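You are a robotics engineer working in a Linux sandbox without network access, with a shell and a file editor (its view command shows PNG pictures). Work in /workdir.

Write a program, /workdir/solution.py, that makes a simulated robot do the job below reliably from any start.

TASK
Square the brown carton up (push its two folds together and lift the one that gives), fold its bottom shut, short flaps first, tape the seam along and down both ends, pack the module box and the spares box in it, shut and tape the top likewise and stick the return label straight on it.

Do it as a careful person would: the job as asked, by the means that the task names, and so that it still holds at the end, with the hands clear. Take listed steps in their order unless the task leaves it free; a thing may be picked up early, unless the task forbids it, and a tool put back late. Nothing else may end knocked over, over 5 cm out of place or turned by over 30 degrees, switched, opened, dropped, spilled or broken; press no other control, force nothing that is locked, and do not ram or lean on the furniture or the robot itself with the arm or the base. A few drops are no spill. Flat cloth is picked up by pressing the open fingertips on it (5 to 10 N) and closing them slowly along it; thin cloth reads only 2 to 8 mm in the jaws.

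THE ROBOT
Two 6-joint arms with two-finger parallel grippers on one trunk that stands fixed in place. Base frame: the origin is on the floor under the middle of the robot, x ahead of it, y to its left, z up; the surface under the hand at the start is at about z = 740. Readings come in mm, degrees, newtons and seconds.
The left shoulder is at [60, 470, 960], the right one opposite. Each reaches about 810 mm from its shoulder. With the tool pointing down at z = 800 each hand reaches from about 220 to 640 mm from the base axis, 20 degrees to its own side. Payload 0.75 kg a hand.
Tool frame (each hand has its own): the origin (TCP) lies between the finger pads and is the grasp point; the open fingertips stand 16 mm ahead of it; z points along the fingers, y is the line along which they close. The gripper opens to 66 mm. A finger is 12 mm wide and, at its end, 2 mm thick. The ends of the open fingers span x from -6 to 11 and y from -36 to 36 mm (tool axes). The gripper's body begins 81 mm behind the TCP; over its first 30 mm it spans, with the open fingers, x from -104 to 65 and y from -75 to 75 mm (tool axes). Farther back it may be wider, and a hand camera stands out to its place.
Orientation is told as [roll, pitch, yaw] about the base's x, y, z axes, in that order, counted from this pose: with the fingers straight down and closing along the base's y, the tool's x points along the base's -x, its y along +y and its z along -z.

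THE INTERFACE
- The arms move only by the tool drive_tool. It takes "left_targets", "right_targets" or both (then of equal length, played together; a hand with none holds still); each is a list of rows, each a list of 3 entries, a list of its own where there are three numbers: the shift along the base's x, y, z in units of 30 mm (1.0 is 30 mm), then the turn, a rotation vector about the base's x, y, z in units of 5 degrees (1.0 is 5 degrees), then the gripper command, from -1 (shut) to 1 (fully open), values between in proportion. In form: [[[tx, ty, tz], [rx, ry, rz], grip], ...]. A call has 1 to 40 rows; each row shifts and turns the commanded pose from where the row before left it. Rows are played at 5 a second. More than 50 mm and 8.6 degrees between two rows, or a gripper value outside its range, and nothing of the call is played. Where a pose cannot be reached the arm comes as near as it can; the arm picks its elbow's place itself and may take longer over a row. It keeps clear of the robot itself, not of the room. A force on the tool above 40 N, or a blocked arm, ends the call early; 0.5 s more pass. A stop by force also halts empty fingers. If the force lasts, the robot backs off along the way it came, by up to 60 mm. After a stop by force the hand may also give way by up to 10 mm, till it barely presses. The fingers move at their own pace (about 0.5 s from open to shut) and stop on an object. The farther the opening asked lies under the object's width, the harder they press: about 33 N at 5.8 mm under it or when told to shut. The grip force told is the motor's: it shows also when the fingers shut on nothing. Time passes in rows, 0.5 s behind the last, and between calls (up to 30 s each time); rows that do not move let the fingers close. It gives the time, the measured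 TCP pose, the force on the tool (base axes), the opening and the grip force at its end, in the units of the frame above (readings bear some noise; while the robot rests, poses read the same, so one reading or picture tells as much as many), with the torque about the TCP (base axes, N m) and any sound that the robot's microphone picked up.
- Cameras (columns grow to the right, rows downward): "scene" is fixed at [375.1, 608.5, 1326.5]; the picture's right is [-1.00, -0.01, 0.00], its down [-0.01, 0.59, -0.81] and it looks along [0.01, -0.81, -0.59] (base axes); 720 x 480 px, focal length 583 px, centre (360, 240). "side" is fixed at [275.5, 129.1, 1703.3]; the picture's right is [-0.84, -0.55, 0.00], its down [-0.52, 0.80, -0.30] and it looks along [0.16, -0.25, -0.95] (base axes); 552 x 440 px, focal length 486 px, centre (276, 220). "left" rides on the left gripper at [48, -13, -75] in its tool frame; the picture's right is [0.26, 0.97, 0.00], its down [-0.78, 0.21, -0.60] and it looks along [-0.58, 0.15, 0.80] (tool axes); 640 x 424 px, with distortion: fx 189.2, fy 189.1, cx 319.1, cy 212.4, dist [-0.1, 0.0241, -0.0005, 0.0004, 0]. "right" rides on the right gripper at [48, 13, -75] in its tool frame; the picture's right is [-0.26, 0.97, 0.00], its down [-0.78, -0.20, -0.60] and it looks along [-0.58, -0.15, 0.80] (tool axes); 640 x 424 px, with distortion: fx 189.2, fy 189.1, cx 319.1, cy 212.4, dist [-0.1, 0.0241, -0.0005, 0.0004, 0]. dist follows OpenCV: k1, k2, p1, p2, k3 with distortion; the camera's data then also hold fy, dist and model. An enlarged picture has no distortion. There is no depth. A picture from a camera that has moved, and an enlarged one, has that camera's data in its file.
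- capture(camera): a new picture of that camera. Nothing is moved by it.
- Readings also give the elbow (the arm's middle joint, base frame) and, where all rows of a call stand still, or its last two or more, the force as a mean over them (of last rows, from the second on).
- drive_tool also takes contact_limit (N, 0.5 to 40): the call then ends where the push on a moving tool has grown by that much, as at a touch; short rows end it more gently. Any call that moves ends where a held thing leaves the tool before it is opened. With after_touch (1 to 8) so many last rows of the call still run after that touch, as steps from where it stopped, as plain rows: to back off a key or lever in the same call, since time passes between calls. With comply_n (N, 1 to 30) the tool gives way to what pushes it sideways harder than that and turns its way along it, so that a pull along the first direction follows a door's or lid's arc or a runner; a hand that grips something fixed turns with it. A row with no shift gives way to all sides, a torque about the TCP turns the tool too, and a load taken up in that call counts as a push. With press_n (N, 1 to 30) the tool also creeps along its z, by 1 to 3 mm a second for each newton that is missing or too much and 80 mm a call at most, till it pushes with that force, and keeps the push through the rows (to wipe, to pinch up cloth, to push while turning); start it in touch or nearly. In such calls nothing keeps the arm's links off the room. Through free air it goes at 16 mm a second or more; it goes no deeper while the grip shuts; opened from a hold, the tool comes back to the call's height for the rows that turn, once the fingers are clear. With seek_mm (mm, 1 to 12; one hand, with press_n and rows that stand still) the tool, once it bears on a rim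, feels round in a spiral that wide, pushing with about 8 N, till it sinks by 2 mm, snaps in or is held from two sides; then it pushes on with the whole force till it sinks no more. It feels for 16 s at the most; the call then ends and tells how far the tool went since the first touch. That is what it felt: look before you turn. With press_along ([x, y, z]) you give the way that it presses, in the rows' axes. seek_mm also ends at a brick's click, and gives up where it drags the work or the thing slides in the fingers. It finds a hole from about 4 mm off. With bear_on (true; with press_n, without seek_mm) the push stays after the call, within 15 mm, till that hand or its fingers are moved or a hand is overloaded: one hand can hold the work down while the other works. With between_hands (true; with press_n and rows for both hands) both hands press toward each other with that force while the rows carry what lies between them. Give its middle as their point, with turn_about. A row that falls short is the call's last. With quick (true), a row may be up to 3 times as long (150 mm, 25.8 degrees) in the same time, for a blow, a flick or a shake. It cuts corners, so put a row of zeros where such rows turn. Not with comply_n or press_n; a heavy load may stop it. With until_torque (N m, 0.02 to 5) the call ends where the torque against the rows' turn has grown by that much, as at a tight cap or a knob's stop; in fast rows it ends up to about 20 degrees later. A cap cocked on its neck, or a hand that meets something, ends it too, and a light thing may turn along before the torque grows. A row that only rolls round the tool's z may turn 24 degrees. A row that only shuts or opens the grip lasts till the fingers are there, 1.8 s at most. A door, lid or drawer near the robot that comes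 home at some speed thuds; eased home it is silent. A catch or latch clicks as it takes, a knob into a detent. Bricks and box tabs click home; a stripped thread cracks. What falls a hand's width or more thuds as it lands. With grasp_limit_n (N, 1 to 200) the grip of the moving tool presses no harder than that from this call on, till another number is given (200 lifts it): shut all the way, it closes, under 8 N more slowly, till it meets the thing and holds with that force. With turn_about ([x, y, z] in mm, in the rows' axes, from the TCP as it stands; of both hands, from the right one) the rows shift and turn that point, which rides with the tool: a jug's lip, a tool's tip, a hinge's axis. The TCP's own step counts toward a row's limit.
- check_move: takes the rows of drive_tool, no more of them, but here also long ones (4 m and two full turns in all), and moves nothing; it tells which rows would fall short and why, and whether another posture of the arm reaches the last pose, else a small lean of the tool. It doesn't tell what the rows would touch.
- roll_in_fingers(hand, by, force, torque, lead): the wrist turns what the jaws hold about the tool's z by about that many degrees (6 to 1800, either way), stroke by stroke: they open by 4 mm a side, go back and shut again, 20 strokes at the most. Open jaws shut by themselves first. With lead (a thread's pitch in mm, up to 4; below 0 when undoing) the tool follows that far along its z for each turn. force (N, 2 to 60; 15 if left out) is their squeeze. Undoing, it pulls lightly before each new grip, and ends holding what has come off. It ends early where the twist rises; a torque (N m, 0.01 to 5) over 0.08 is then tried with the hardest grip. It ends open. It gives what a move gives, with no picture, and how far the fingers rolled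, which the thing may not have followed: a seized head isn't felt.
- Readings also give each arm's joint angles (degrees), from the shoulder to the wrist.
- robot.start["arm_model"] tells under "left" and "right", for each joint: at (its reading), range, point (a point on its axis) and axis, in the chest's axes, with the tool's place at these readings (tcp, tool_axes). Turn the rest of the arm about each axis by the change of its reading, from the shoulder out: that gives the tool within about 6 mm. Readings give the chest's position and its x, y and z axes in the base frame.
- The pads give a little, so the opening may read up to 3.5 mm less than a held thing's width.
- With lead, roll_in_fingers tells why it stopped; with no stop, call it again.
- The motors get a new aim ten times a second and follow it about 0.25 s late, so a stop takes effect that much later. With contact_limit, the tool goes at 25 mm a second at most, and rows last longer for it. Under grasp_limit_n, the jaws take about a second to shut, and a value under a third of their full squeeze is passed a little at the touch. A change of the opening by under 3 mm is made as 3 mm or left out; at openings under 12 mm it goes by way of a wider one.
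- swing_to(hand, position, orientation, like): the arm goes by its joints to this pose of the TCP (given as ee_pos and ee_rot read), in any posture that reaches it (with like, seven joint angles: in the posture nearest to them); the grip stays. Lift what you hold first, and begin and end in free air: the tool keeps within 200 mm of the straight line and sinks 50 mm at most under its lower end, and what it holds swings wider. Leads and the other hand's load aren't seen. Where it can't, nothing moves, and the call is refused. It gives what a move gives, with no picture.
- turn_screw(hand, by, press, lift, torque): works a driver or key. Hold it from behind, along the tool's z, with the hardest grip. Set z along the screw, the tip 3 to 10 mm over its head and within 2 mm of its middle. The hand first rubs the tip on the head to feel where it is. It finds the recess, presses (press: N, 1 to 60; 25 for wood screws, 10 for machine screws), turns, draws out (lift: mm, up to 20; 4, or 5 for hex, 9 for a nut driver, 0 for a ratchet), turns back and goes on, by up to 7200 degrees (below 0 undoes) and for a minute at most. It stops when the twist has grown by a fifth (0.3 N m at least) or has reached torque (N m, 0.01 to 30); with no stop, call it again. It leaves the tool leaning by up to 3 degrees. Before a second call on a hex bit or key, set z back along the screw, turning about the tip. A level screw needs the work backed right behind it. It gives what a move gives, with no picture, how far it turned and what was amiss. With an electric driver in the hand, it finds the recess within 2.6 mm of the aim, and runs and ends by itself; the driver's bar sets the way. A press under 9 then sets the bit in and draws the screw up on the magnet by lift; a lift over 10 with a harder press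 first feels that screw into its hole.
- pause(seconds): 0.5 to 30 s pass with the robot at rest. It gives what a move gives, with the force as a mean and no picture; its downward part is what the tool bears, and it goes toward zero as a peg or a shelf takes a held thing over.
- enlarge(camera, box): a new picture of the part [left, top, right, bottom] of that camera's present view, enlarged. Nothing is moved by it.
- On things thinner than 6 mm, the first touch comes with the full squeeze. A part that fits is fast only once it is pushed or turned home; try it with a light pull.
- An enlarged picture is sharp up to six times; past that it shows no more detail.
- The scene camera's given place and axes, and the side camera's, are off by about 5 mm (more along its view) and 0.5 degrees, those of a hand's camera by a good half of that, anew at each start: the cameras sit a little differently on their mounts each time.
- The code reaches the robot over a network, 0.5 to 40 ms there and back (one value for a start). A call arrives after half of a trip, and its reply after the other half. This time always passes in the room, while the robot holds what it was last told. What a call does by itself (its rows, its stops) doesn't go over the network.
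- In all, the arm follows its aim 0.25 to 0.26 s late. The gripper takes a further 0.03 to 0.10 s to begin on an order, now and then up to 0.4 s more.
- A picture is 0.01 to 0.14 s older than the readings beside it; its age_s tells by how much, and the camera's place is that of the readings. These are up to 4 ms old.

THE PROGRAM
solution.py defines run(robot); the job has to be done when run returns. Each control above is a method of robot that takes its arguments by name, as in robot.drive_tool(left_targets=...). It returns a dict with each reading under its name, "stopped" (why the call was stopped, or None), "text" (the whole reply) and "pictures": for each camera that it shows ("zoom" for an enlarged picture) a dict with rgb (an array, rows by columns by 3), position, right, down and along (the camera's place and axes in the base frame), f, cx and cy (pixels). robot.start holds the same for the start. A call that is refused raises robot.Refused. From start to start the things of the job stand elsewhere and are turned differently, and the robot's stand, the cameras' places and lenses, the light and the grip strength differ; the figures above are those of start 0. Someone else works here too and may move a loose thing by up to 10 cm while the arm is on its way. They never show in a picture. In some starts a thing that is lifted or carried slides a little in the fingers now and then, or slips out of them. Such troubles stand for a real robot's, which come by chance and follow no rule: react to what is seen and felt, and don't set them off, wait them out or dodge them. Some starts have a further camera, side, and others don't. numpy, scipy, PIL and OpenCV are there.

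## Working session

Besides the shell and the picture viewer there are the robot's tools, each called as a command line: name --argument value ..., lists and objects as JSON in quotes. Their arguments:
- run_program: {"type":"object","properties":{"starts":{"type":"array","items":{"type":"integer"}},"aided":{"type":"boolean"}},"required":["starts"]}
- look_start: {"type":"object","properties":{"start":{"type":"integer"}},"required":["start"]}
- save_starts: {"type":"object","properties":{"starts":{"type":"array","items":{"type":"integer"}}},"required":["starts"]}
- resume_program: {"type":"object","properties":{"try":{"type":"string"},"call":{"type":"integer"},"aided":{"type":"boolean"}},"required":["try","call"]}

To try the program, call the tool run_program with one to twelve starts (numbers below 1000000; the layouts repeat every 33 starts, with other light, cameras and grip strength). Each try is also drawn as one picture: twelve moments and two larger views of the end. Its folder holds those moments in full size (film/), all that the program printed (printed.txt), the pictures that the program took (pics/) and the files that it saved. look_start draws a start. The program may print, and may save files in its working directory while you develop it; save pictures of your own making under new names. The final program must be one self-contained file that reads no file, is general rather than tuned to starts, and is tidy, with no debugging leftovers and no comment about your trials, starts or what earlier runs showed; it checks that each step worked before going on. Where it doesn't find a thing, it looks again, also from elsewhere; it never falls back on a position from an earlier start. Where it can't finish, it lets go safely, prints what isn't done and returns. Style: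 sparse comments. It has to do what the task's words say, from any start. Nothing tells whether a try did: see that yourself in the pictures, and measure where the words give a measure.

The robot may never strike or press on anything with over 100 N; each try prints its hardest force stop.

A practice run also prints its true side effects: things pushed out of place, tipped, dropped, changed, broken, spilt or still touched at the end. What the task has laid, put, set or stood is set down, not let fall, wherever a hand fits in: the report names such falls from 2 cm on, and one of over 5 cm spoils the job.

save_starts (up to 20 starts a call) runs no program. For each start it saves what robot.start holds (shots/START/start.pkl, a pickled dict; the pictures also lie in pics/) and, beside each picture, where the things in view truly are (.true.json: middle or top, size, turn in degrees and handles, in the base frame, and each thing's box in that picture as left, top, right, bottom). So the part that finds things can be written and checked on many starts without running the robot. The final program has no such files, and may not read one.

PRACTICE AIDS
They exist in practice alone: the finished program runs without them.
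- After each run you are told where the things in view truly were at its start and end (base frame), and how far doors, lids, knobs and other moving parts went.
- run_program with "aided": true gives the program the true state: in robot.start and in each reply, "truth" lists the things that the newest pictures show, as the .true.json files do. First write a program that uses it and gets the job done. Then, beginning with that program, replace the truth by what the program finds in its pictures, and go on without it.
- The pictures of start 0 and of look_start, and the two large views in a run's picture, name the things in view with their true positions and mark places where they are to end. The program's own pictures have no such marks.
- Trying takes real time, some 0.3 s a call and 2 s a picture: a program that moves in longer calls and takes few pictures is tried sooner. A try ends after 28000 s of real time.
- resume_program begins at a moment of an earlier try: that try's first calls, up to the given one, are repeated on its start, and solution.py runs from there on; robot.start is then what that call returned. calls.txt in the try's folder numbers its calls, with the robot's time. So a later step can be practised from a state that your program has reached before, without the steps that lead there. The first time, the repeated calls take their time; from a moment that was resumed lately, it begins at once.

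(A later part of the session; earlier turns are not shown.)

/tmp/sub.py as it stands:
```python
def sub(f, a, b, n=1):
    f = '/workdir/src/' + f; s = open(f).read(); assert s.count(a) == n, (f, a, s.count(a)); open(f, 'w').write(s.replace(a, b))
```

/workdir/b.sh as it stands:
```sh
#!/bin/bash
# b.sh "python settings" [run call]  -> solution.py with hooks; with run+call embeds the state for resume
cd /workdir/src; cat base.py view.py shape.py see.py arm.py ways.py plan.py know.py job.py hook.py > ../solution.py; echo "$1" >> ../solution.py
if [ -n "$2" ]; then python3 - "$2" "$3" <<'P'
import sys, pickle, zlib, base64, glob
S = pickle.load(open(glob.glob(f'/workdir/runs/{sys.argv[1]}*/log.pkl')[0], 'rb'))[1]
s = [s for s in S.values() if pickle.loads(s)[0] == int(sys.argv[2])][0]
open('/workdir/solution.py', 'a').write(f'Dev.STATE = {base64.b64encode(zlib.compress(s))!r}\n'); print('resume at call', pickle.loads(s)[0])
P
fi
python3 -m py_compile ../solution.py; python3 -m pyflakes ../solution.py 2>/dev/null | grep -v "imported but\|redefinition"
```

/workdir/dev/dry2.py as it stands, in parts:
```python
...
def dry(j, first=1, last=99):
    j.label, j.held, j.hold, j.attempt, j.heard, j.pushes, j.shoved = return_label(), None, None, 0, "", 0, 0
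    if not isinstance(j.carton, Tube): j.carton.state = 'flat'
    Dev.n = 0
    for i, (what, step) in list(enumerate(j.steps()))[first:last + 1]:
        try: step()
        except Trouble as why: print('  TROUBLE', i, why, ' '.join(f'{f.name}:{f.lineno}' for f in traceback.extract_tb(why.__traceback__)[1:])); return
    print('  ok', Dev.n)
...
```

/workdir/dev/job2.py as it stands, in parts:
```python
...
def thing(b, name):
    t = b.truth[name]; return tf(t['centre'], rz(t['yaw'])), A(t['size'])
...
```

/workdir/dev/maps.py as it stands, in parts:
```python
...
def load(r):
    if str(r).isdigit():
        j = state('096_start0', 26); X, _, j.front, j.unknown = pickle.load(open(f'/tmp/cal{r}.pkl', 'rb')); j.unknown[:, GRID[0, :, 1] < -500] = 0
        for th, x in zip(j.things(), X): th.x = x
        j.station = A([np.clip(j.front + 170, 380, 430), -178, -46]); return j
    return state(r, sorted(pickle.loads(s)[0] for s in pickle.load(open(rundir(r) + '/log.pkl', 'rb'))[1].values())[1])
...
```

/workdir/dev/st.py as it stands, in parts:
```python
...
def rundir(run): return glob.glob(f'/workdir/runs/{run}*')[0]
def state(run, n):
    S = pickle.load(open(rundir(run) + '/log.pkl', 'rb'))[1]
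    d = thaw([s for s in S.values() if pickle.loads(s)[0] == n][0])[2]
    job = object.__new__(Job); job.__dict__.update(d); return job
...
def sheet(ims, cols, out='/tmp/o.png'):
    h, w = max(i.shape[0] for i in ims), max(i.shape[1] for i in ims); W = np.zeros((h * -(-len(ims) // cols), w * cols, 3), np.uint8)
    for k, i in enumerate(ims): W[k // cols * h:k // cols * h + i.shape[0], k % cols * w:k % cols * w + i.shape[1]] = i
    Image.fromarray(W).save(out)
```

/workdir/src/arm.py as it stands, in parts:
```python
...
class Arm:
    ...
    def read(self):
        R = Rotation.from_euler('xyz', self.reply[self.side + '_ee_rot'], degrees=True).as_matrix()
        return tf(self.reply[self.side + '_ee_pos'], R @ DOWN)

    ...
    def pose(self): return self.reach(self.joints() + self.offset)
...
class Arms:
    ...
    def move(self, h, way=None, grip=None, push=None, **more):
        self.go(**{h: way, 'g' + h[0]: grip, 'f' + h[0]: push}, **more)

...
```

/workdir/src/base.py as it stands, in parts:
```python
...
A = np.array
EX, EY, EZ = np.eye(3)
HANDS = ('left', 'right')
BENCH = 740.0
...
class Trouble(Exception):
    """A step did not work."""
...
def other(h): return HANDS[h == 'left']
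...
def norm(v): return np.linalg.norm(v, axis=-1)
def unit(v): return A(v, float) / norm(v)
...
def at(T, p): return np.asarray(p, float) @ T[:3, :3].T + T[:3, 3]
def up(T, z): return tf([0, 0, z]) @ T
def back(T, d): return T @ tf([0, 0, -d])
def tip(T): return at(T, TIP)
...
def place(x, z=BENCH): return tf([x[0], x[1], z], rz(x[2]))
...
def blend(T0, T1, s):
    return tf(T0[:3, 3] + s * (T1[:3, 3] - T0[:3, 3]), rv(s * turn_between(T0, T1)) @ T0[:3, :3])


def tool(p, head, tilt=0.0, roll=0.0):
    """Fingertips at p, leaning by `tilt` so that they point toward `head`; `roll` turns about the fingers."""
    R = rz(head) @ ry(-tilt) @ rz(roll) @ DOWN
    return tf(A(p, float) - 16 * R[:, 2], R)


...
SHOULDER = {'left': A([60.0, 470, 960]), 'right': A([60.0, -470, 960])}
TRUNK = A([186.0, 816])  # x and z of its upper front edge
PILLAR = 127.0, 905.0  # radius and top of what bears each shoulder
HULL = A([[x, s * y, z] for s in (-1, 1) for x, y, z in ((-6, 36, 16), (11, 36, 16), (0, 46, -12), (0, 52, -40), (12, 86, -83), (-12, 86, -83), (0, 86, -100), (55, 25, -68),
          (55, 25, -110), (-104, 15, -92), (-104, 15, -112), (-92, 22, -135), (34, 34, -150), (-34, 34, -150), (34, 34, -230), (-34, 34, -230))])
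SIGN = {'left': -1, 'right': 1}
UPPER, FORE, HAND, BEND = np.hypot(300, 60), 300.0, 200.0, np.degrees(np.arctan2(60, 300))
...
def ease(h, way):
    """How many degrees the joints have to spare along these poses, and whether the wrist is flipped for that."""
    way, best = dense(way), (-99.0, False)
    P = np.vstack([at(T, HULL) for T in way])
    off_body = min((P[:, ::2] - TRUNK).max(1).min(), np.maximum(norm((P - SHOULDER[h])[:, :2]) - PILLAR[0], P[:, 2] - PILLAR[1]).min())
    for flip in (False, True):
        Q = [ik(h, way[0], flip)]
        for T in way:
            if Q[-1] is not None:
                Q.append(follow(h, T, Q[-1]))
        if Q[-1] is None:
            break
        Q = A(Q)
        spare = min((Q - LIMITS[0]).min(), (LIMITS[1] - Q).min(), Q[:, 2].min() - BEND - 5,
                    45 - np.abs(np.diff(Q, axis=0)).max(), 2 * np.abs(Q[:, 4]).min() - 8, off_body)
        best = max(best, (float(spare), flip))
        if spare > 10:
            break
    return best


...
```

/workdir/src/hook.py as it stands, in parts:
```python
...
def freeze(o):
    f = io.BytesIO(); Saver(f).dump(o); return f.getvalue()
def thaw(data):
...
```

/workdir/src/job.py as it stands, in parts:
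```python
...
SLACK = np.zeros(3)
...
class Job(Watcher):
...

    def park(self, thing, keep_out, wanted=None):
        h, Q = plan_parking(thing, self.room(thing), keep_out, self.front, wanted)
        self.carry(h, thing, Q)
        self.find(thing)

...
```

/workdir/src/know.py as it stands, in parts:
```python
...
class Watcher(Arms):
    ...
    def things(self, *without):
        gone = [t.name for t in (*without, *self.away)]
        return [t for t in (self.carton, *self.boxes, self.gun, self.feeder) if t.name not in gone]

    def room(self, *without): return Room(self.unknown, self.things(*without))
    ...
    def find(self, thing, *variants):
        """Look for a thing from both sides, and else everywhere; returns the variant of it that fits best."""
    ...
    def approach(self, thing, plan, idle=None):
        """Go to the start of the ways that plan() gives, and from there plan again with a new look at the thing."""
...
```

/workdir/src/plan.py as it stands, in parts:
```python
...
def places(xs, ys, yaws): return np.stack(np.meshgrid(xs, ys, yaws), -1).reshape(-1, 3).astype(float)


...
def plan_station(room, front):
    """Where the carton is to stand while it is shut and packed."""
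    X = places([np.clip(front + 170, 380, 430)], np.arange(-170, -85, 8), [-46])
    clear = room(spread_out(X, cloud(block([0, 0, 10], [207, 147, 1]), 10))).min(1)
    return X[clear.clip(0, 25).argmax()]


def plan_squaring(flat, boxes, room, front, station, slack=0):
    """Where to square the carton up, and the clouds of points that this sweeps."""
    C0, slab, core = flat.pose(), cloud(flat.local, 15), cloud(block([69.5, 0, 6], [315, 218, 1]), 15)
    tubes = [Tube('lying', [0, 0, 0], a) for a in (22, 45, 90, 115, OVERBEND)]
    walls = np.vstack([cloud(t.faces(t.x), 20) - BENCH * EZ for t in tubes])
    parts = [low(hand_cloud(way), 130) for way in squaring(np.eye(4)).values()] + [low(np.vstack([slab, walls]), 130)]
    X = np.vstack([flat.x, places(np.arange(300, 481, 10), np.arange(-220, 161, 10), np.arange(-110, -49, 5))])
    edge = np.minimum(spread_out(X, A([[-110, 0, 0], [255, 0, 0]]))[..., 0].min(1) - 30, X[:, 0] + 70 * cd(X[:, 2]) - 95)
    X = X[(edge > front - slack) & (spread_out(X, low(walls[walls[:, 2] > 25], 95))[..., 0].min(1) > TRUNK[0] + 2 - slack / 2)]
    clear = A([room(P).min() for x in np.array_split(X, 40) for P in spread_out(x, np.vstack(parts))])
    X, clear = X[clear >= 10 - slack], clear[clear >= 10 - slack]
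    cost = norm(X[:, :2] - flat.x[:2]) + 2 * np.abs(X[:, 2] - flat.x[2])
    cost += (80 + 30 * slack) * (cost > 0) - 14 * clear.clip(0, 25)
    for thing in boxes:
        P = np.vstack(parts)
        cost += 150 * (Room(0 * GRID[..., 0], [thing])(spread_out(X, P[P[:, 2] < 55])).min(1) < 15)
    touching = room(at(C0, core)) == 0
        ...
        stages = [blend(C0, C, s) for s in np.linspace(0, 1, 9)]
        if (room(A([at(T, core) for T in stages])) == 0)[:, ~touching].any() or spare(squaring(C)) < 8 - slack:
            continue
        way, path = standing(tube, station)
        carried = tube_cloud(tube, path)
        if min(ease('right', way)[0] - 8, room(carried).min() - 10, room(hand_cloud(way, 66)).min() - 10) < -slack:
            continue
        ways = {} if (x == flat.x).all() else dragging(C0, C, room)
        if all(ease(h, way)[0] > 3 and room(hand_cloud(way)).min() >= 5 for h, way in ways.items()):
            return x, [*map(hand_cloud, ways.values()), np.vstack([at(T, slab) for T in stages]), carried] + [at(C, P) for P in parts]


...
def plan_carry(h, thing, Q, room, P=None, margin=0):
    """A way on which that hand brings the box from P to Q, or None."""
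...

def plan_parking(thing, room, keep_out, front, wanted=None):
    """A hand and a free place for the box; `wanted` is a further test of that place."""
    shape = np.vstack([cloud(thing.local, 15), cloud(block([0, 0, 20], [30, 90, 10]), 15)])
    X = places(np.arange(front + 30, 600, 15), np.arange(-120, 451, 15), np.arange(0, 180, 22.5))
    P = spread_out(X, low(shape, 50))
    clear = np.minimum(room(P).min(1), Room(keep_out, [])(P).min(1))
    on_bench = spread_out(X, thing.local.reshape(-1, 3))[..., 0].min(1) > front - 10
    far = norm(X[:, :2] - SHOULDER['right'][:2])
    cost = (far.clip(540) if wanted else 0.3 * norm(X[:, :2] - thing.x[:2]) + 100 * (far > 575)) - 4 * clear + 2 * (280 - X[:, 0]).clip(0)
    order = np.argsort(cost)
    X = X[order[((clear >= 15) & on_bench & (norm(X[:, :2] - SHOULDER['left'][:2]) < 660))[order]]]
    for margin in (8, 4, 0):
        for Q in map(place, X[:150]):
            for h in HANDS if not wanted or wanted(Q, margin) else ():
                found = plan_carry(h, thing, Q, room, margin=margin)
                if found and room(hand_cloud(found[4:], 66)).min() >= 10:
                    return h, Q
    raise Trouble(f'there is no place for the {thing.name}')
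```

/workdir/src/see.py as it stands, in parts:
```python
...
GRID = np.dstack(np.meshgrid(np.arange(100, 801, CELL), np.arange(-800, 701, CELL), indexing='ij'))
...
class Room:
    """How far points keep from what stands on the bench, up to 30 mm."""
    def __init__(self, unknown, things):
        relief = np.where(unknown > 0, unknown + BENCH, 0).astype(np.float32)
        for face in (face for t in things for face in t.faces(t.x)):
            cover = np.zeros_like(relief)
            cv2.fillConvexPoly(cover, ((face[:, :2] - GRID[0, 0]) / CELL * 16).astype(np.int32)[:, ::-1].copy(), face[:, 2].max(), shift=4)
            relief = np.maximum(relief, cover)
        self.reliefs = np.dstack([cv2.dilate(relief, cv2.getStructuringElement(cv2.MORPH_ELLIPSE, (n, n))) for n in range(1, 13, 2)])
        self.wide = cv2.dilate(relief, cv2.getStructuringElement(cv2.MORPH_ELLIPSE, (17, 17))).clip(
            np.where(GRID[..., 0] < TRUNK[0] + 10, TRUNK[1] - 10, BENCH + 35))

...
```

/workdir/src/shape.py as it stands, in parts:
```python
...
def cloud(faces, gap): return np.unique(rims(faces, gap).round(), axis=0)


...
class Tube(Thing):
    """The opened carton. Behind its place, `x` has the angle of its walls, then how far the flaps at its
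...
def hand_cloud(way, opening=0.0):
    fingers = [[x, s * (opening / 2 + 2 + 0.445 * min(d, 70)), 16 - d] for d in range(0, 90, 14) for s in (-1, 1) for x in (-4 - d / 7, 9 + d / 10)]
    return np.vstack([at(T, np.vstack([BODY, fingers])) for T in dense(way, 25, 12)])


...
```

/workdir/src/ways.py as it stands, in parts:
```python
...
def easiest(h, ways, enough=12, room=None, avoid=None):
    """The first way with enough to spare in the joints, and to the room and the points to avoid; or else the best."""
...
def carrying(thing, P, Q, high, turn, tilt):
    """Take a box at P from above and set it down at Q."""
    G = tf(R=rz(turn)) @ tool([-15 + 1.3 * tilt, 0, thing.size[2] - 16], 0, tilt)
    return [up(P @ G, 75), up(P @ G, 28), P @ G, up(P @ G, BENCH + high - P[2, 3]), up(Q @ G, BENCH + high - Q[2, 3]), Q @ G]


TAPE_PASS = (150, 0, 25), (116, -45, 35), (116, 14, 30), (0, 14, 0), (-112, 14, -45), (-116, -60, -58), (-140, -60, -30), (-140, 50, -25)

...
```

```bash
cd /workdir/src; PYTHONPATH=/tmp python3 - <<'E'
from sub import sub
sub('base.py', '''TRUNK = A([186.0, 816])  # x and z of its upper front edge
PILLAR = 127.0, 905.0  # radius and top of what bears each shoulder
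HULL = A([[x, s * y, z] for s in (-1, 1) for x, y, z in ((-6, 36, 16), (11, 36, 16), (0, 46, -12), (0, 52, -40), (12, 86, -83), (-12, 86, -83), (0, 86, -100), (55, 25, -68),
          (55, 25, -110), (-104, 15, -92), (-104, 15, -112), (-92, 22, -135), (34, 34, -150), (-34, 34, -150), (34, 34, -230), (-34, 34, -230))])
''', '''TRUNK = A([173.0, 832])  # x and z of its upper front edge
PILLAR = A([117.0, 912])  # radius and top of what bears each shoulder
HULL = A([[x, s * y, z, r] for s in (-1, 1) for x, y, z, r in (  # balls that enclose a hand
    (0, 30, -9, 22), (-2, 32, -44, 37), (21, 52, -49, 15), (-1, 52, -89, 33), (56, 10, -83, 14),
    (-92, 11, -114, 25), (-47, 0, -123, 37), (3, 0, -152, 43), (0, 0, -200, 30))], float)
''')
sub('base.py', '''    P = np.vstack([at(T, HULL) for T in way])
    off_body = min((P[:, ::2] - TRUNK).max(1).min(), np.maximum(norm((P - SHOULDER[h])[:, :2]) - PILLAR[0], P[:, 2] - PILLAR[1]).min())
''', '''    P = A([at(T, HULL[:, :3]) for T in way])
    beyond = P[..., ::2] - TRUNK, np.dstack([norm((P - SHOULDER[h])[..., :2]), P[..., 2]]) - PILLAR
    off_body = (norm(A(beyond).clip(0)) - HULL[:, 3]).min() - 5
''')
sub('plan.py', 'TRUNK[0] + 2 - slack / 2', 'TRUNK[0] + 15 - slack / 2')
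sub('see.py', 'np.where(GRID[..., 0] < TRUNK[0] + 10, TRUNK[1] - 10, BENCH + 35)', 'np.where(GRID[..., 0] < TRUNK[0] + 23, TRUNK[1] - 15, BENCH + 35)')
E
cd ..; ls runs | sed 's/.*_start//' | sort -n | uniq | tr '\n' ' '; echo; for n in $(seq 0 32); do for k in 0 33 66; do ls -d runs/*_start$((n+k)) 2>/dev/null; done | sort | tail -1; done | tr '\n' ' '
```

```text
0 1 2 3 4 5 6 7 8 9 10 11 12 13 14 15 16 17 18 19 20 21 22 23 24 25 26 27 28 29 30 31 32 33 34 35 36 47 48 50 53 58 81 83 84 
runs/127_start33 runs/127_start34 runs/127_start35 runs/129_start36 runs/109_start4 runs/081_start5 runs/003_start6 runs/108_start7 runs/081_start8 runs/109_start9 runs/108_start10 runs/081_start11 runs/109_start12 runs/114_start13 runs/122_start47 runs/127_start81 runs/102_start16 runs/127_start83 runs/127_start84 runs/081_start19 runs/122_start53 runs/115_start21 runs/122_start22 runs/126_start23 runs/081_start24 runs/127_start58 runs/126_start26 runs/081_start27 runs/095_start28 runs/126_start29 runs/126_start30 runs/126_start31 runs/126_start32 
```

```bash
cd /workdir; nproc; (python3 dev/dry2.py 127_start33 127_start34 127_start35 127_start36 109_start4 5 108_start7 8 109_start9 108_start10 11 109_start12 114_start13 122_start47 127_start81 16 | grep -v hop > /tmp/d1.txt 2>&1 &) ; timeout 570 python3 dev/dry2.py 127_start83 127_start84 19 122_start53 115_start21 122_start22 126_start23 24 127_start58 126_start26 27 095_start28 126_start29 126_start30 126_start31 126_start32 2>&1 | grep -v hop > /tmp/d2.txt; cat /tmp/d1.txt /tmp/d2.txt | tr '\n' ' ' | sed 's/ok \([0-9]*\) /ok \1\n/g; s/  */ /g'
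```

```text
2
127_start83 station [415. -90. -46.] carry left module box [440. 375.] drag [400. 50. -90.] gap 44 ['right', 'left'] now 100 ['dry', 'stand', 'approach'] gap 21 ['left'] now 21 ['dry', 'seal', 'take_long_flap'] gap 37 ['right'] now 44 ['seal', 'fold_long_flaps', 'stand_by'] carry left module box [290. 75.] gap 37 ['left'] now 65 ['pack', 'park', 'find'] carry right module box [415. -90.] carry left spares box [290. 45.] carry right spares box [415. -90.] gap 20 ['left'] now 21 ['dry', 'seal', 'take_long_flap'] gap 39 ['right'] now 44 ['seal', 'fold_long_flaps', 'stand_by'] ok 390
127_start84 station [ 380. -170. -46.] carry left module box [540. 180.] drag [ 390. -50. -110.] gap 15 ['left'] now 16 ['dry', 'seal', 'take_long_flap'] gap 36 ['right'] now 50 ['seal', 'fold_long_flaps', 'stand_by'] carry left module box [285. 15.] carry right module box [ 380. -170.] carry left spares box [285. 0.] carry right spares box [ 380. -170.] gap 41 ['right', 'left'] now 100 ['carry', 'grasp', 'approach'] gap 14 ['left'] now 16 ['dry', 'seal', 'take_long_flap'] gap 37 ['right'] now 49 ['seal', 'fold_long_flaps', 'stand_by'] ok 387
19 station [ 415. -170. -46.] carry left module box [335. 120.] drag [ 390. -190. -100.] gap 17 ['left'] now 18 ['dry', 'seal', 'take_long_flap'] gap 34 ['right'] now 49 ['seal', 'fold_long_flaps', 'stand_by'] carry left module box [290. 15.] carry right module box [ 415. -170.] carry left spares box [290. -15.] carry right spares box [ 415. -170.] gap 43 ['right', 'left'] now 100 ['carry', 'grasp', 'approach'] gap 12 ['left'] now 18 ['dry', 'seal', 'take_long_flap'] gap 35 ['right'] now 49 ['seal', 'fold_long_flaps', 'stand_by'] ok 379
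122_start53 station [ 380. -170. -46.] carry left module box [315. 180.] drag [ 400. -110. -110.] gap 16 ['left'] now 17 ['dry', 'seal', 'take_long_flap'] gap 32 ['right'] now 47 ['seal', 'fold_long_flaps', 'stand_by'] carry left module box [285. 15.] carry right module box [ 380. -170.] carry left spares box [285. 15.] carry right spares box [ 380. -170.] gap 44 ['right', 'left'] now 100 ['carry', 'grasp', 'approach'] gap 13 ['left'] now 17 ['dry', 'seal', 'take_long_flap'] gap 35 ['right'] now 47 ['seal', 'fold_long_flaps', 'stand_by'] ok 379
115_start21 station [ 415. -170. -46.] carry left module box [320. 225.] gap 43 ['right', 'left'] now 100 ['clear_away', 'park', 'find'] drag [ 390. -80. -110.] gap 18 ['left'] now 20 ['dry', 'seal', 'take_long_flap'] gap 35 ['right'] now 55 ['seal', 'fold_long_flaps', 'stand_by'] carry left module box [305. 0.] gap 43 ['left', 'right'] now 100 ['carry', 'grasp', 'approach'] carry right module box [ 415. -170.] carry left spares box [290. 15.] carry right spares box [ 415. -170.] gap 18 ['left'] now 20 ['dry', 'seal', 'take_long_flap'] gap 37 ['right'] now 55 ['seal', 'fold_long_flaps', 'stand_by'] ok 381
122_start22 station [ 380. -170. -46.] carry left module box [280. 270.] drag [ 390. -120. -110.] gap 16 ['left'] now 17 ['dry', 'seal', 'take_long_flap'] gap 33 ['right'] now 49 ['seal', 'fold_long_flaps', 'stand_by'] carry left module box [295. 15.] gap 41 ['left', 'right'] now 100 ['carry', 'grasp', 'approach'] carry right module box [ 380. -170.] carry left spares box [280. 15.] gap 42 ['left', 'right'] now 100 ['carry', 'grasp', 'approach'] gap 27 ['right'] now 46 ['pack', 'park', 'find'] carry right spares box [ 380. -170.] gap 43 ['right', 'left'] now 100 ['carry', 'grasp', 'approach'] gap 14 ['left'] now 17 ['dry', 'seal',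 'take_long_flap'] gap 36 ['right'] now 49 ['seal', 'fold_long_flaps', 'stand_by'] ok 378
126_start23 station [ 415. -170. -46.] carry left module box [380. 120.] drag [ 390. -160. -75.] gap 16 ['left'] now 19 ['dry', 'seal', 'take_long_flap'] gap 30 ['right'] now 50 ['seal', 'fold_long_flaps', 'stand_by'] carry left module box [290. 15.] carry right module box [ 415. -170.] gap 41 ['right', 'left'] now 100 ['carry', 'grasp', 'approach'] carry left spares box [290. 0.] carry right spares box [ 415. -170.] gap 15 ['left'] now 19 ['dry', 'seal', 'take_long_flap'] gap 33 ['right'] now 51 ['seal', 'fold_long_flaps', 'stand_by'] ok 377
24 station [ 380. -170. -46.] carry left module box [315. 270.] drag [ 400. -150. -90.] gap 17 ['left'] now 18 ['dry', 'seal', 'take_long_flap'] gap 35 ['right'] now 49 ['seal', 'fold_long_flaps', 'stand_by'] carry left module box [300. 0.] carry right module box [ 380. -170.] carry right spares box [ 380. -170.] gap 15 ['left'] now 18 ['dry', 'seal', 'take_long_flap'] gap 37 ['right'] now 49 ['seal', 'fold_long_flaps', 'stand_by'] gap 44 ['right', 'left'] now 100 ['dry', 'seal', 'put_back'] ok 358
127_start58 station [ 380. -122. -46.] carry left module box [315. 420.] drag [ 390. 10. -110.] gap 19 ['left'] now 19 ['dry', 'seal', 'take_long_flap'] gap 39 ['right'] now 48 ['seal', 'fold_long_flaps', 'stand_by'] carry left module box [285. 45.] carry right module box [ 380. -122.] carry left spares box [285. 45.] carry right spares box [ 380. -122.] gap 40 ['right', 'left'] now 100 ['carry', 'grasp', 'approach'] gap 18 ['left'] now 19 ['dry', 'seal', 'take_long_flap'] gap 41 ['right'] now 48 ['seal', 'fold_long_flaps', 'stand_by'] ok 385
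126_start26 station [ 430. -170. -46.] carry left module box [370. 195.] carry left spares box [520. 225.] drag [ 470. -120. -65.] gap 16 ['left'] now 17 ['dry', 'seal', 'take_long_flap'] gap 35 ['right'] now 48 ['seal', 'fold_long_flaps', 'stand_by'] carry left module box [325. 30.] carry right module box [ 430. -170.] carry left spares box [340. 0.] gap 35 ['left'] now 66 ['pack', 'park', 'find'] carry right spares box [ 430. -170.] gap 43 ['right', 'left'] now 100 ['carry', 'grasp', 'approach'] gap 10 ['left'] now 17 ['dry', 'seal', 'take_long_flap'] gap 32 ['right'] now 48 ['seal', 'fold_long_flaps', 'stand_by'] ok 401
27 station [ 380. -170. -46.] carry left module box [285. 255.] drag [ 390. -140. -100.] gap 17 ['left'] now 18 ['dry', 'seal', 'take_long_flap'] gap 35 ['right'] now 49 ['seal', 'fold_long_flaps', 'stand_by'] carry left module box [285. 15.] carry right module box [ 380. -170.] carry left spares box [285. 15.] carry right spares box [ 380. -170.] gap 15 ['left'] now 18 ['dry', 'seal', 'take_long_flap'] gap 37 ['right'] now 49 ['seal', 'fold_long_flaps', 'stand_by'] ok 377
095_start28 station [ 380. -170. -46.] gap 3 ['right'] now 79 ['seal', 'fold_long_flaps', 'fold_long_flap'] gap 8 ['left'] now 8 ['seal', 'fold_long_flaps', 'fold_long_flap'] gap 0 ['right'] now 3 ['seal', 'fold_long_flaps', 'stand_by'] Traceback (most recent call last): File "/workdir/dev/dry2.py", line 44, in <module> j.away = []; j.station = plan_station(j.room(j.carton, *j.boxes), j.front); print(' station', j.station); dry(j) ~~~^^^ File "/workdir/dev/dry2.py", line 34, in dry try: step() ~~~~^^ File "<string>", line 371, in seal File "<string>", line 298, in fold_long_flaps File "<string>", line 146, in variants AttributeError: 'Tube' object has no attribute 'taped' 
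```

```bash
cd /workdir; timeout 400 python3 dev/dry2.py 126_start29 126_start30 126_start31 126_start32 2>&1 | grep -v hop > /tmp/d2.txt; cat /tmp/d1.txt /tmp/d2.txt | grep -v gap | tr '\n' ' ' | sed 's/ok \([0-9]*\) /ok \1\n/g; s/  */ /g'; W=170 ./L 127_start58 370 412 | grep -v "^\[[0-9]*\] [a-z_]*:[0-9]* "
```

```text
127_start33 station [ 420. -170. -46.] carry left module box [280. 255.] drag [ 400. -180. -100.] carry left module box [280. -15.] carry right module box [ 420. -170.] carry left spares box [280. 15.] carry right spares box [ 420. -170.] ok 380
127_start34 station [ 430. -170. -46.] carry left module box [505. 270.] drag [400. -90. -80.] carry left module box [325. 30.] carry right module box [ 430. -170.] carry left spares box [340. 0.] carry right spares box [ 430. -170.] ok 387
127_start35 station [ 410. -170. -46.] carry left module box [450. 150.] drag [ 390. -130. -80.] carry left module box [285. 15.] carry right module box [ 410. -170.] carry left spares box [300. -15.] carry right spares box [ 410. -170.] ok 381
127_start36 station [ 380. -170. -46.] drag [ 390. -190. -85.] TROUBLE 6 there is no place for the module box <lambda>:556 pack:468 park:80 plan_parking:133 109_start4 station [ 380. -170. -46.] carry left module box [345. 105.] drag [ 380. -200. -75.] carry left module box [285. 15.] carry right module box [ 380. -170.] carry left spares box [285. 15.] carry right spares box [ 380. -170.] ok 375
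5 station [ 430. -170. -46.] carry left module box [480. 270.] drag [400. -40. -80.] carry left module box [330. 30.] carry right module box [ 430. -170.] carry left spares box [330. 15.] carry right spares box [ 430. -170.] ok 388
108_start7 station [ 430. -170. -46.] carry left module box [470. 180.] drag [ 420. -140. -90.] carry left module box [320. 15.] carry right module box [ 430. -170.] carry left spares box [320. 0.] carry right spares box [ 430. -170.] station [ 380. -170. -46.] carry left module box [450. 195.] drag [ 380. -220. -100.] carry left module box [285. 0.] carry right module box [ 380. -170.] carry left spares box [285. 0.] carry right spares box [ 380. -170.] ok 372
126_start30 station [ 410. -170. -46.] carry left module box [420. 240.] drag [ 390. -130. -110.] carry left module box [285. 0.] carry right module box [ 410. -170.] carry left spares box [285. -15.] carry right spares box [ 410. -170.] ok 387
126_start31 station [ 430. -170. -46.] carry left module box [400. 165.] drag [ 410. -180. -100.] carry left module box [325. 30.] carry right module box [ 430. -170.] carry left spares box [325. 15.] carry right spares box [ 430. -170.] ok 384
126_start32 station [ 410. -170. -46.] carry left module box [390. 210.] carry left spares box [285. 150.] drag [ 390. -170. -80.] carry left module box [315. 0.] carry right module box [ 410. -170.] carry left spares box [285. 15.] carry right spares box [ 410. -170.] ok 390
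[370] HELD module box m0.77 [-3.2 0.1 1.1] [0.1 0.3 0.2] err [5 4 -1] yaw 0 tilt 1
[382] SEE module box [282 45 -157] m0.95 s90 err [3 4 1] z755 t0
[387] SEE module box [281 45 -158] m0.96 s114 err [2 4 0] z755 t0
[393] SEE module box [335 37 -158] m0.96 s112 err [4 4 1] z755 t0
[393] TROUBLE the module box has moved <lambda>:1971 pack:1884 carry:1478 grasp:1436 confirm:1383
[396] MARK let_go
[403] SEE carton upright [376 -126 -48 90 -27 3 -24 3] m0.86 s212 err [4 4 0 2 0 3 3 3] z790 up1.000 of [211, 215, 144, 49, 54, 55, 53]
[408] SEE module box [335 37 -158] m0.95 s102 err [4 4 1] z755 t0
[408] TROUBLE there is no place for the module box <lambda>:1971 pack:1883 park:1495 plan_parking:1278
[411] MARK let_go
```

```bash
cd /workdir; cat /tmp/d1.txt | grep -v gap | tr '\n' ' ' | sed 's/ok \([0-9]*\) /ok \1\n/g; s/  */ /g' | tail -9; cat > /tmp/t.py <<'E'
__name__ = 'x'
exec(open('/workdir/dev/dry2.py').read())
r = '127_start36'
j = state(r, sorted(pickle.loads(s)[0] for s in pickle.load(open(rundir(r) + '/log.pkl', 'rb'))[1].values())[1])
j.away = []; j.station = plan_station(j.room(j.carton, *j.boxes), j.front)
for t in j.things(): print(t.name, t.x)
print(j.front)
dry(j, 1, 5)
for t in j.things(): print(t.name, t.x)
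open('/tmp/j36.pkl', 'wb').write(freeze({k: v for k, v in j.__dict__.items() if k not in ('robot', 'reply')}))
def draw(j, extra=()):
    R = j.room().reliefs[..., 0]; im = (np.clip((R - BENCH) / 170, 0, 1) * 200 + 30 * (R > 0)).astype(np.uint8)
    return cv2.resize(np.dstack([im] * 3)[::-1, ::-1], None, fx=3, fy=3, interpolation=0)
sheet([draw(j), draw(state('127_start58', 411))], 1)
E
python3 /tmp/t.py | grep -v "hop\|gap"
```

```text
127_start33 station [ 420. -170. -46.] carry left module box [280. 255.] drag [ 400. -180. -100.] carry left module box [280. -15.] carry right module box [ 420. -170.] carry left spares box [280. 15.] carry right spares box [ 420. -170.] ok 380
127_start34 station [ 430. -170. -46.] carry left module box [505. 270.] drag [400. -90. -80.] carry left module box [325. 30.] carry right module box [ 430. -170.] carry left spares box [340. 0.] carry right spares box [ 430. -170.] ok 387
127_start35 station [ 410. -170. -46.] carry left module box [450. 150.] drag [ 390. -130. -80.] carry left module box [285. 15.] carry right module box [ 410. -170.] carry left spares box [300. -15.] carry right spares box [ 410. -170.] ok 381
127_start36 station [ 380. -170. -46.] drag [ 390. -190. -85.] TROUBLE 6 there is no place for the module box <lambda>:556 pack:468 park:80 plan_parking:133 109_start4 station [ 380. -170. -46.] carry left module box [345. 105.] drag [ 380. -200. -75.] carry left module box [285. 15.] carry right module box [ 380. -170.] carry left spares box [285. 15.] carry right spares box [ 380. -170.] ok 375
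5 station [ 430. -170. -46.] carry left module box [480. 270.] drag [400. -40. -80.] carry left module box [330. 30.] carry right module box [ 430. -170.] carry left spares box [330. 15.] carry right spares box [ 430. -170.] ok 388
108_start7 station [ 430. -170. -46.] carry left module box [470. 180.] drag [ 420. -140. -90.] carry left module box [320. 15.] carry right module box [ 430. -170.] carry left spares box [320. 0.] carry right spares box [ 430. -170.] carton [ 383.3 -144.   -79. ]
module box [238.9 130.4 -73.4]
spares box [358.7 168.2 -23.5]
tape gun [ 438.6 -498.1    6.6]
label feeder [ 469.3   93.8 -103.3]
195.0
  drag [ 390. -190.  -85.]
  ok 159
carton [ 380. -170.  -46.   90.  -27.    0.  -27.    0.]
module box [238.9 130.4 -73.4]
spares box [358.7 168.2 -23.5]
tape gun [ 438.6 -498.1    6.6]
label feeder [ 469.3   93.8 -103.3]
```

View /tmp/o.png

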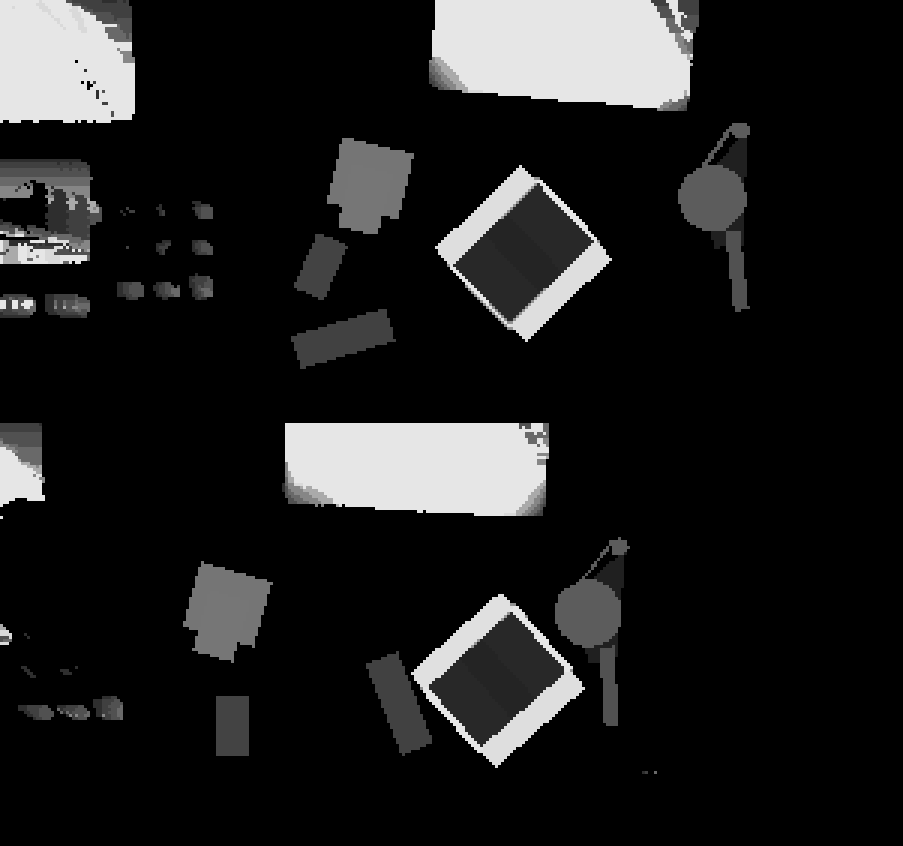

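```bash
cd /workdir; grep -n "grasp\|STEP\|SEE module\|lift:\|out of reach" runs/127_start36/log.txt | sed -n '/STEP 6/,/STEP 7/p' | cut -c1-260; grep -l "out of reach" runs/12[2-7]*/log.txt | while read f; do echo $f; grep "out of reach" $f | cut -c1-250 | head -4; done; grep -h "SEE module box" runs/127_start36/log.txt | head -3
```

```text
441:[557] STEP 6 packing the module box
444:[562] SEE module box [283 269 180] m0.94 s73 err [-1 -0 0] z755 t0
446:[564] grasp:1433 l [265 297 843] e[-33 28 14] 24d F[-6 5 2] w66.0 | r [102 100 928] e[-2 -1 -5] 0d F[-2 11 -4] w36.3
447:[565] grasp:1433 l [299 269 827] e[1 0 -2] 2d F[-6 5 1] w66.0 | r [102 100 929] e[-2 -1 -5] 0d F[-2 9 -2] w36.3
448:[568] SEE module box [283 269 180] m0.92 s53 err [-1 -0 0] z755 t0
449:[569] grasp:1433 l [300 269 827] e[2 -0 -2] 2d F[-1 0 1] w66.0
450:[570] grasp:1434 l [299 269 781] e[1 1 -1] 2d F[2 -2 3] w66.0
451:[573] SEE module box [282 268 180] m0.92 s55 err [-2 -1 0] z755 t0
452:[574] grasp:1437 l [299 269 752] e[1 1 -2] 2d F[2 -2 4] w66.0
453:[575] grasp:1440 l [299 270 751] e[1 1 -3] 2d F[-4 3 5] w51.0
454:[576] lift:1449 l [299 270 828] e[1 2 -1] 2d F[0 0 -10] w51.0
467:[592] SEE module box [284 13 -158] m0.94 s80 err [-1 -1 0] z755 t0
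469:[594] grasp:1433 l [214 154 927] e[-1 -1 -2] 0d F[3 -4 -2] w66.0 | r [317 56 909] e[19 37 80] 12d F[-8 -15 -3] w66.0
470:[595] grasp:1433 l [214 154 927] e[-1 -1 -2] 0d F[3 -4 -2] w66.0 | r [299 18 831] e[1 -1 2] 0d F[1 0 4] w66.0
471:[598] SEE module box [285 14 -158] m0.95 s90 err [-0 -0 0] z755 t0
472:[599] grasp:1433 r [299 19 830] e[1 -1 1] 0d F[-1 -2 2] w66.0
473:[600] grasp:1434 r [299 19 783] e[0 -1 1] 0d F[0 2 4] w66.0
474:[603] SEE module box [285 14 -158] m0.95 s89 err [0 0 0] z755 t0
475:[604] grasp:1437 r [299 18 755] e[-0 -2 1] 0d F[-1 -2 3] w66.0
476:[605] grasp:1440 r [298 17 753] e[-1 -3 -1] 0d F[0 0 4] w51.0
477:[606] lift:1449 r [299 19 824] e[0 -1 -5] 1d F[2 2 -8] w51.0
487:[618] STEP 7 packing the spares box
runs/126_start31/log.txt
[67] drag:1515 l [280 -80 750] e[13 6 -1] 4d F[8 -12 1] w0.0 | r [425 -306 754] e[-0 3 1] 2d F[-4 -2 10] w0.0 left hand out of reach, approached as far as the arm can: row 21 (row 21: the arm would meet the robot's body; short by 6.0 mm and 1.0 degre
runs/126_start32/log.txt
[97] drag:1515 l [274 -60 753] e[22 -4 1] 1d F[8 -8 -1] w0.0 | r [403 -299 755] e[13 -6 1] 1d F[10 2 -0] w0.0 left hand out of reach, approached as far as the arm can: row 16 (row 16: the arm would meet the robot's body; short by 6.0 mm and 0.0 degre
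runs/127_start34/log.txt
[51] drag:1512 l [265 -46 752] e[0 -0 1] 0d F[1 -1 4] w0.0 | r [428 -264 753] e[-1 1 -0] 0d F[-2 0 10] w0.0 left hand out of reach, approached as far as the arm can: row 1 (row 1: the arm would meet the robot's body; short by 5.0 mm and 1.0 degrees) 
[68] drag:1514 l [269 -42 752] e[-2 -1 -0] 0d F[1 -2 6] w0.0 | r [418 -274 752] e[-0 -2 0] 0d F[-6 -2 12] w0.0 left hand out of reach, approached as far as the arm can: row 1 (row 1: the arm would meet the robot's body; short by 6.0 mm and 0.0 degree
runs/127_start36/log.txt
[37] drag:1515 l [275 -82 753] e[7 34 0] 6d F[-4 12 8] w0.0 | r [410 -322 753] e[25 43 0] 5d F[8 4 3] w0.0 left hand out of reach, approached as far as the arm can: row 1 (row 1: the arm would meet the robot's body; short by 5.0 mm and 1.0 degrees) o
[57] drag:1515 l [276 -92 752] e[8 25 -0] 2d F[-3 12 10] w0.0 | r [399 -339 754] e[13 26 0] 2d F[8 5 1] w0.0 left hand out of reach, approached as far as the arm can: row 2 (row 2: the arm would meet the robot's body; short by 3.0 mm and 0.0 degrees)
[79] drag:1515 l [273 -97 752] e[5 19 -1] 0d F[-3 11 7] w0.0 | r [394 -344 757] e[8 20 1] 1d F[7 7 3] w0.0 left hand out of reach, approached as far as the arm can: row 2 (row 2: the arm would meet the robot's body; short by 4.0 mm and 0.0 degrees) o
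[103] drag:1515 l [272 -103 753] e[4 13 -1] 1d F[-3 11 6] w0.0 | r [389 -352 757] e[4 12 1] 1d F[6 4 3] w0.0 left hand out of reach, approached as far as the arm can: row 2 (row 2: the arm would meet the robot's body; short by 4.0 mm and 0.0 degrees)
[295] SEE module box [240 130 -74] m0.90 s89 err [-0 0 0] z755 t0
[300] SEE module box [239 131 -74] m0.93 s90 err [-1 1 0] z755 t0
[318] SEE module box [283 269 180] m0.94 s75 err [-1 -0 -0] z755 t0
```

```bash
cd /workdir; W=260 ./L 127_start36 288 320; cat > /tmp/t.py <<'E'
exec(open('/workdir/dev/st.py').read())
j = object.__new__(Job); j.__dict__.update(thaw(open('/tmp/j36.pkl', 'rb').read()))
t = j.boxes[0]; P = t.pose(); room = j.room(t)
for h in HANDS:
  for turn in (0, 180):
    for tilt in (0, 10, 20, 30):
        way = carrying(t, P, place([300, 200, -70]), 75, turn, tilt)[:3]
        Pq = A([at(T, HULL[:, :3]) for T in way]); d = norm((Pq[..., ::2] - TRUNK).clip(0)) - HULL[:, 3]
        print(h, turn, tilt, round(ease(h, way)[0], 1), d.min().round(1), HULL[d.min(0).argmin()], room(hand_cloud(way, 66)).min())
E
python3 /tmp/t.py
```

```text
[288] SEE carton flat [368 -181 -85] m0.95 s236 err [0 -1 1] z740 a2 up1.00 of [235, 235, 259, 39, 16, 9]
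[289] carry:1477 l [327 -142 941] e[1 2 -3] F[-8 17 -4] o
[290] grasp:1433 l [266 50 851] e[22 -66 22] 49d F[5 -10 -4] o
[291] grasp:1433 l [243 115 826] e[0 -1 -3] 2d F[5 -11 -4] o
[292] grasp:1433 r [149 45 953] e[0 1 0] F[0 -10 -2]
[295] SEE module box [240 130 -74] m0.90 s89 err [0 0 0] z755 t0
[296] grasp:1433 l [243 116 827] e[-1 0 -2] 2d F[2 -5 -3] o
[297] grasp:1434 l [243 115 781] e[-1 -1 -1] 2d F[1 -2 4] o
[300] SEE module box [239 131 -74] m0.93 s90 err [-1 1 0] z755 t0
[301] grasp:1437 l [243 115 752] e[-1 -1 -2] 2d F[1 -1 4] o
[302] grasp:1440 l [244 116 752] e[0 0 -2] 2d F[1 0 7] w51.1
[303] lift:1449 l [244 116 826] e[0 0 -3] 2d F[1 -3 -8] w51.1
[304] carry:1482 l [267 270 826] e[-3 0 -3] 1d F[6 -7 -6] w51.1
[306] HELD module box m0.77 [-1.1 0.5 -1.8] [0.1 0.3 0.1] err [2 1 0] yaw 0 tilt 1
[307] carry:1488 l [266 270 826] e[-3 0 -3] 1d F[7 -5 -5] w51.1
[308] carry:1489 l [267 270 827] e[-2 0 -2] F[-6 5 -2] w51.1
[309] carry:1489 l [269 270 828] e[0 0 -1] F[-6 6 -2] w51.1
[310] set_do:1454 l [269 269 769] e[0 -1 -1] F[2 -2 2] w51.1
[311] set_do:1456 l [269 269 751] e[0 -1 -1] 1d F[-1 2 11] w51.0
[312] set_do:1459 l [269 269 751] e[0 -1 -1] 1d F[4 -2 0] o
[313] set_do:1462 l [270 269 811] e[1 0 -1] F[-1 0 -9] o
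[314] carry:1492 l [270 269 829] e[1 0 0] F[0 1 -7] o
[315] park:1497 l [185 352 948] e[-6 -1 -5] 1d F[5 -3 2] o | r [251 150 954] e[3 0 1] F[-6 -16 -2]
[318] SEE module box [283 269 180] m0.94 s75 err [-1 0 0] z755 t0
[319] square:1541 l [186 353 947] e[-6 0 -6] 1d F[-2 0 2] | r [251 150 954] e[3 0 1] F[-5 -14 -3]
[320] square:1542 r [363 -445 830] e[-1 -1 0] 1d F[8 -2 -4]
left 0 0 -14.2 -9.2 [ 21. -52. -49.  15.] 24.0
left 0 10 -13.6 -8.6 [ 21. -52. -49.  15.] 21.069769681309253
left 0 20 -15.0 -10.0 [ -1. -52. -89.  33.] 25.0
left 0 30 -22.3 -17.3 [ -1. -52. -89.  33.] 20.0
left 180 0 -4.3 0.7 [ -1.  52. -89.  33.] 30.0
left 180 10 -4.5 0.5 [ -1.  52. -89.  33.] 25.098407403182023
left 180 20 -6.9 -1.9 [ -1.  52. -89.  33.] 24.887291506264773
left 180 30 -10.5 -5.5 [ -1.  52. -89.  33.] 25.0
right 0 0 -99.0 -9.2 [ 21. -52. -49.  15.] 24.0
right 0 10 -99.0 -8.6 [ 21. -52. -49.  15.] 21.069769681309253
right 0 20 -99.0 -10.0 [ -1. -52. -89.  33.] 25.0
right 0 30 -99.0 -17.3 [ -1. -52. -89.  33.] 20.0
right 180 0 -99.0 0.7 [ -1.  52. -89.  33.] 30.0
right 180 10 -4.5 0.5 [ -1.  52. -89.  33.] 25.098407403182023
right 180 20 -6.9 -1.9 [ -1.  52. -89.  33.] 24.887291506264773
right 180 30 -10.5 -5.5 [ -1.  52. -89.  33.] 25.0
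```

```bash
cd /workdir/src; PYTHONPATH=/tmp python3 - <<'E'
from sub import sub
sub('base.py', 'TRUNK = A([173.0, 832])', 'TRUNK = A([173.0, 829])')
sub('base.py', 'PILLAR = A([117.0, 912])', 'PILLAR = A([120.0, 912])')
sub('base.py', ' - HULL[:, 3]).min() - 5\n', ' - HULL[:, 3]).min()\n')
sub('see.py', 'TRUNK[1] - 15', 'TRUNK[1] - 12')
sub('plan.py', 'if all(ease(h, way)[0] > 3 and', 'if all(ease(h, way)[0] > 10 - slack and')
sub('plan.py', '''def plan_parking(''', '''def graspable(thing, P, room, margin): return any(plan_carry(h, thing, P, room, P, margin) for h in HANDS)


def plan_drawing(thing, room, front):
    """A hand, and a place to which it can draw a hemmed-in box so that the box can be taken up."""
    P, shape, steps = thing.pose(), cloud(thing.local, 15), np.arange(-125, 126, 25)
    X = thing.x + places(steps, steps, [0])
    for Q in map(place, X[np.argsort(norm(X - thing.x))]):
        clear = room(A([at(blend(P, Q, s), shape) for s in np.linspace(0, 1, 6)]))
        if (clear < 5).sum(1).argmax() or clear[-1].min() < 20 or at(Q, shape)[:, 0].min() < front or not graspable(thing, Q, room, 12):
            continue
        for h in HANDS:
            way = drawing(h, thing, Q, room)
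            if ease(h, way)[0] > 5 and room(hand_cloud(way)).min() >= 10:
                return h, Q
    raise Trouble(f'the {thing.name} is hemmed in')


def plan_parking(''')
sub('ways.py', '''TAPE_PASS =''', '''def drawing(h, thing, Q, room):
    """The fingertips press on the box's lid and slide it to Q."""
    P = thing.pose()
    tools = (tool([x * thing.size[0], 0, thing.size[2]], head, tilt) for x in (0, -0.25, 0.25) for tilt in (20, 40) for head in range(0, 360, 30))
    return easiest(h, ([back(P @ T, 70), back(P @ T, 15), P @ T, Q @ T, back(Q @ T, 70)] for T in tools), 12, room)


TAPE_PASS =''')
sub('job.py', '''    def park(self, thing, keep_out, wanted=None):
''', '''    def draw_out(self, thing):
        room = self.room(thing)
        h, Q = plan_drawing(thing, room, self.front)
        self.move(h, grip=-1)
        way = self.approach(thing, lambda: {h: drawing(h, thing, Q, room)}, other(h))[h]
        self.move(h, way[1], step=15)
        self.move(h, way[2], step=5)
        self.move(h, push=-5 * EZ, rows=2, hold=1)
        self.move(h, way[3], push=2 * unit(tip(way[3]) - tip(way[2])) - 5 * EZ, step=8, hold=1)
        self.move(h, [up(way[3], 15), way[4]], push=SLACK, step=15)
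        thing.x = np.r_[Q[:2, 3], thing.x[2]]
        self.find(thing)

    def park(self, thing, keep_out, wanted=None):
        if not graspable(thing, thing.pose(), self.room(thing), self.attempt - 1):
            self.draw_out(thing)
''')
E
cd ..; cat > /tmp/t.py <<'E'
exec(open('/workdir/dev/st.py').read())
j36 = object.__new__(Job); j36.__dict__.update(thaw(open('/tmp/j36.pkl', 'rb').read()))
for j in (j36, state('127_start58', 411)):
    t = j.boxes[0]; room = j.room(t); t0 = time.time()
    print(t.x, [graspable(t, t.pose(), room, m) for m in (-1, 0, 2, 4)])
    h, Q = plan_drawing(t, room, j.front); way = drawing(h, t, Q, room)
    print(h, Q[:2, 3], ease(h, way), room(hand_cloud(way)).min(), way[2][:3, 2].round(2) * 10, tip(way[2]), time.time() - t0)
# random hemmed-in places round the carton
j = state('127_start58', 411); rng = np.random.default_rng(0)
for t in j.boxes:
  n = 0
  while n < 12:
    t.x = A([rng.uniform(230, 480), rng.uniform(-20, 250), rng.uniform(0, 180)]); room = j.room(t)
    c = j.carton; closed = Room(j.unknown, [Tube('upright', c.x), *j.things(t, c)])
    P = at(t.pose(), cloud(t.local, 10))
    if closed(P).min() < 5 or P[:, 0].min() < j.front or graspable(t, t.pose(), room, 0): continue
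    n += 1; t0 = time.time()
    try: h, Q = plan_drawing(t, room, j.front); print(t.name, t.x.round(), h, (Q[:2, 3] - t.x[:2]).round(), f'{time.time() - t0:.1f}s')
    except Trouble as e: print(t.name, t.x.round(), e, f'{time.time() - t0:.1f}s')
  t.x = A([300, 400, 0.])
E
timeout 550 python3 /tmp/t.py
```

```text
[238.9 130.4 -73.4] [False, False, False, False]
left [263.9  80.4] (27.99699876664306, False) 30.0 [-3.3  0.8 -9.4] [238.9 130.4 770. ] 0.6586079597473145
[ 334.9   36.7 -158.3] [False, False, False, False]
left [334.9  86.7] (24.689186859452036, False) 20.0 [-4.  -5.  -7.7] [334.9  36.7 770. ] 0.9166445732116699
module box [389.  53.   7.] left [25. 25.] 0.2s
module box [444. -11. 131.] left [50. 50.] 0.4s
module box [384.  84. 179.] left [ 0. 25.] 0.3s
module box [429.  42.   9.] left [ 0. 25.] 0.1s
module box [331.  34.  16.] left [ 0. 50.] 0.4s
module box [375.  61. 121.] left [25. 25.] 0.1s
module box [463.  11. 131.] left [ 0. 50.] 0.4s
module box [452.  41.  22.] left [ 0. 50.] 0.1s
module box [393.  54. 126.] left [25. 25.] 0.0s
module box [466.  14. 156.] left [25. 50.] 0.4s
module box [445.  47.  25.] left [ 0. 50.] 0.2s
module box [375.  32. 176.] left [-25.  50.] 0.2s
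spares box [329.  35. 169.] left [-25.  25.] 0.1s
spares box [254. -19.  58.] left [ 0. 50.] 0.4s
spares box [476. 206. 140.] left [-25. -25.] 0.4s
spares box [362.  41. 140.] left [ 0. 50.] 0.1s
spares box [349.  50.  28.] left [ 0. 50.] 0.5s
spares box [449. 222.   9.] left [  0. -25.] 0.1s
spares box [473. 222. 173.] left [  0. -50.] 0.4s
spares box [393.  47. 168.] left [-50.  25.] 0.4s
spares box [454.  26.  27.] left [-50.  50.] 0.6s
spares box [319.  40.  51.] left [-25.  25.] 0.3s
spares box [417.  24. 124.] left [ 0. 50.] 0.2s
spares box [473.  -1. 141.] left [25. 50.] 0.4s
```

```bash
cd /workdir/src; PYTHONPATH=/tmp python3 - <<'E'
from sub import sub
sub('job.py', 'self.room(thing), self.attempt - 1)', 'self.room(thing), self.attempt)')
E
cd ..; cat > /tmp/t.py <<'E'
exec(open('/workdir/dev/st.py').read())
j = object.__new__(Job); j.__dict__.update(thaw(open('/tmp/j36.pkl', 'rb').read()))
t = j.boxes[0]; P = t.pose(); room = j.room(t)
for h in ['left']:
  for turn in (0, 180):
    for tilt in (0, 10, 20, 30):
        way = carrying(t, P, P, 75, turn, tilt)
        Pq = A([at(T, HULL[:, :3]) for T in way]); d = norm((Pq[..., ::2] - TRUNK).clip(0)) - HULL[:, 3]
        print(h, turn, tilt, round(ease(h, way)[0], 1), d.min().round(1), HULL[d.min(0).argmin()], room(hand_cloud(way, 66)).min())
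E
python3 /tmp/t.py; ./b.sh "Dev.tries = 4; Dev.last = 7" 127_start58 411
```

```text
left 0 0 -9.2 -9.2 [ 21. -52. -49.  15.] 24.0
left 0 10 -8.6 -8.6 [ 21. -52. -49.  15.] 21.069769681309253
left 0 20 -7.7 -7.7 [ 21. -52. -49.  15.] 25.0
left 0 30 -14.6 -14.6 [ -1. -52. -89.  33.] 20.0
left 180 0 2.0 2.0 [ -2.  32. -44.  37.] 30.0
left 180 10 1.3 1.3 [ -2.  32. -44.  37.] 25.098407403182023
left 180 20 0.2 0.2 [ -1.  52. -89.  33.] 24.887291506264773
left 180 30 -3.9 -3.9 [ -1.  52. -89.  33.] 25.0
resume at call 411
```

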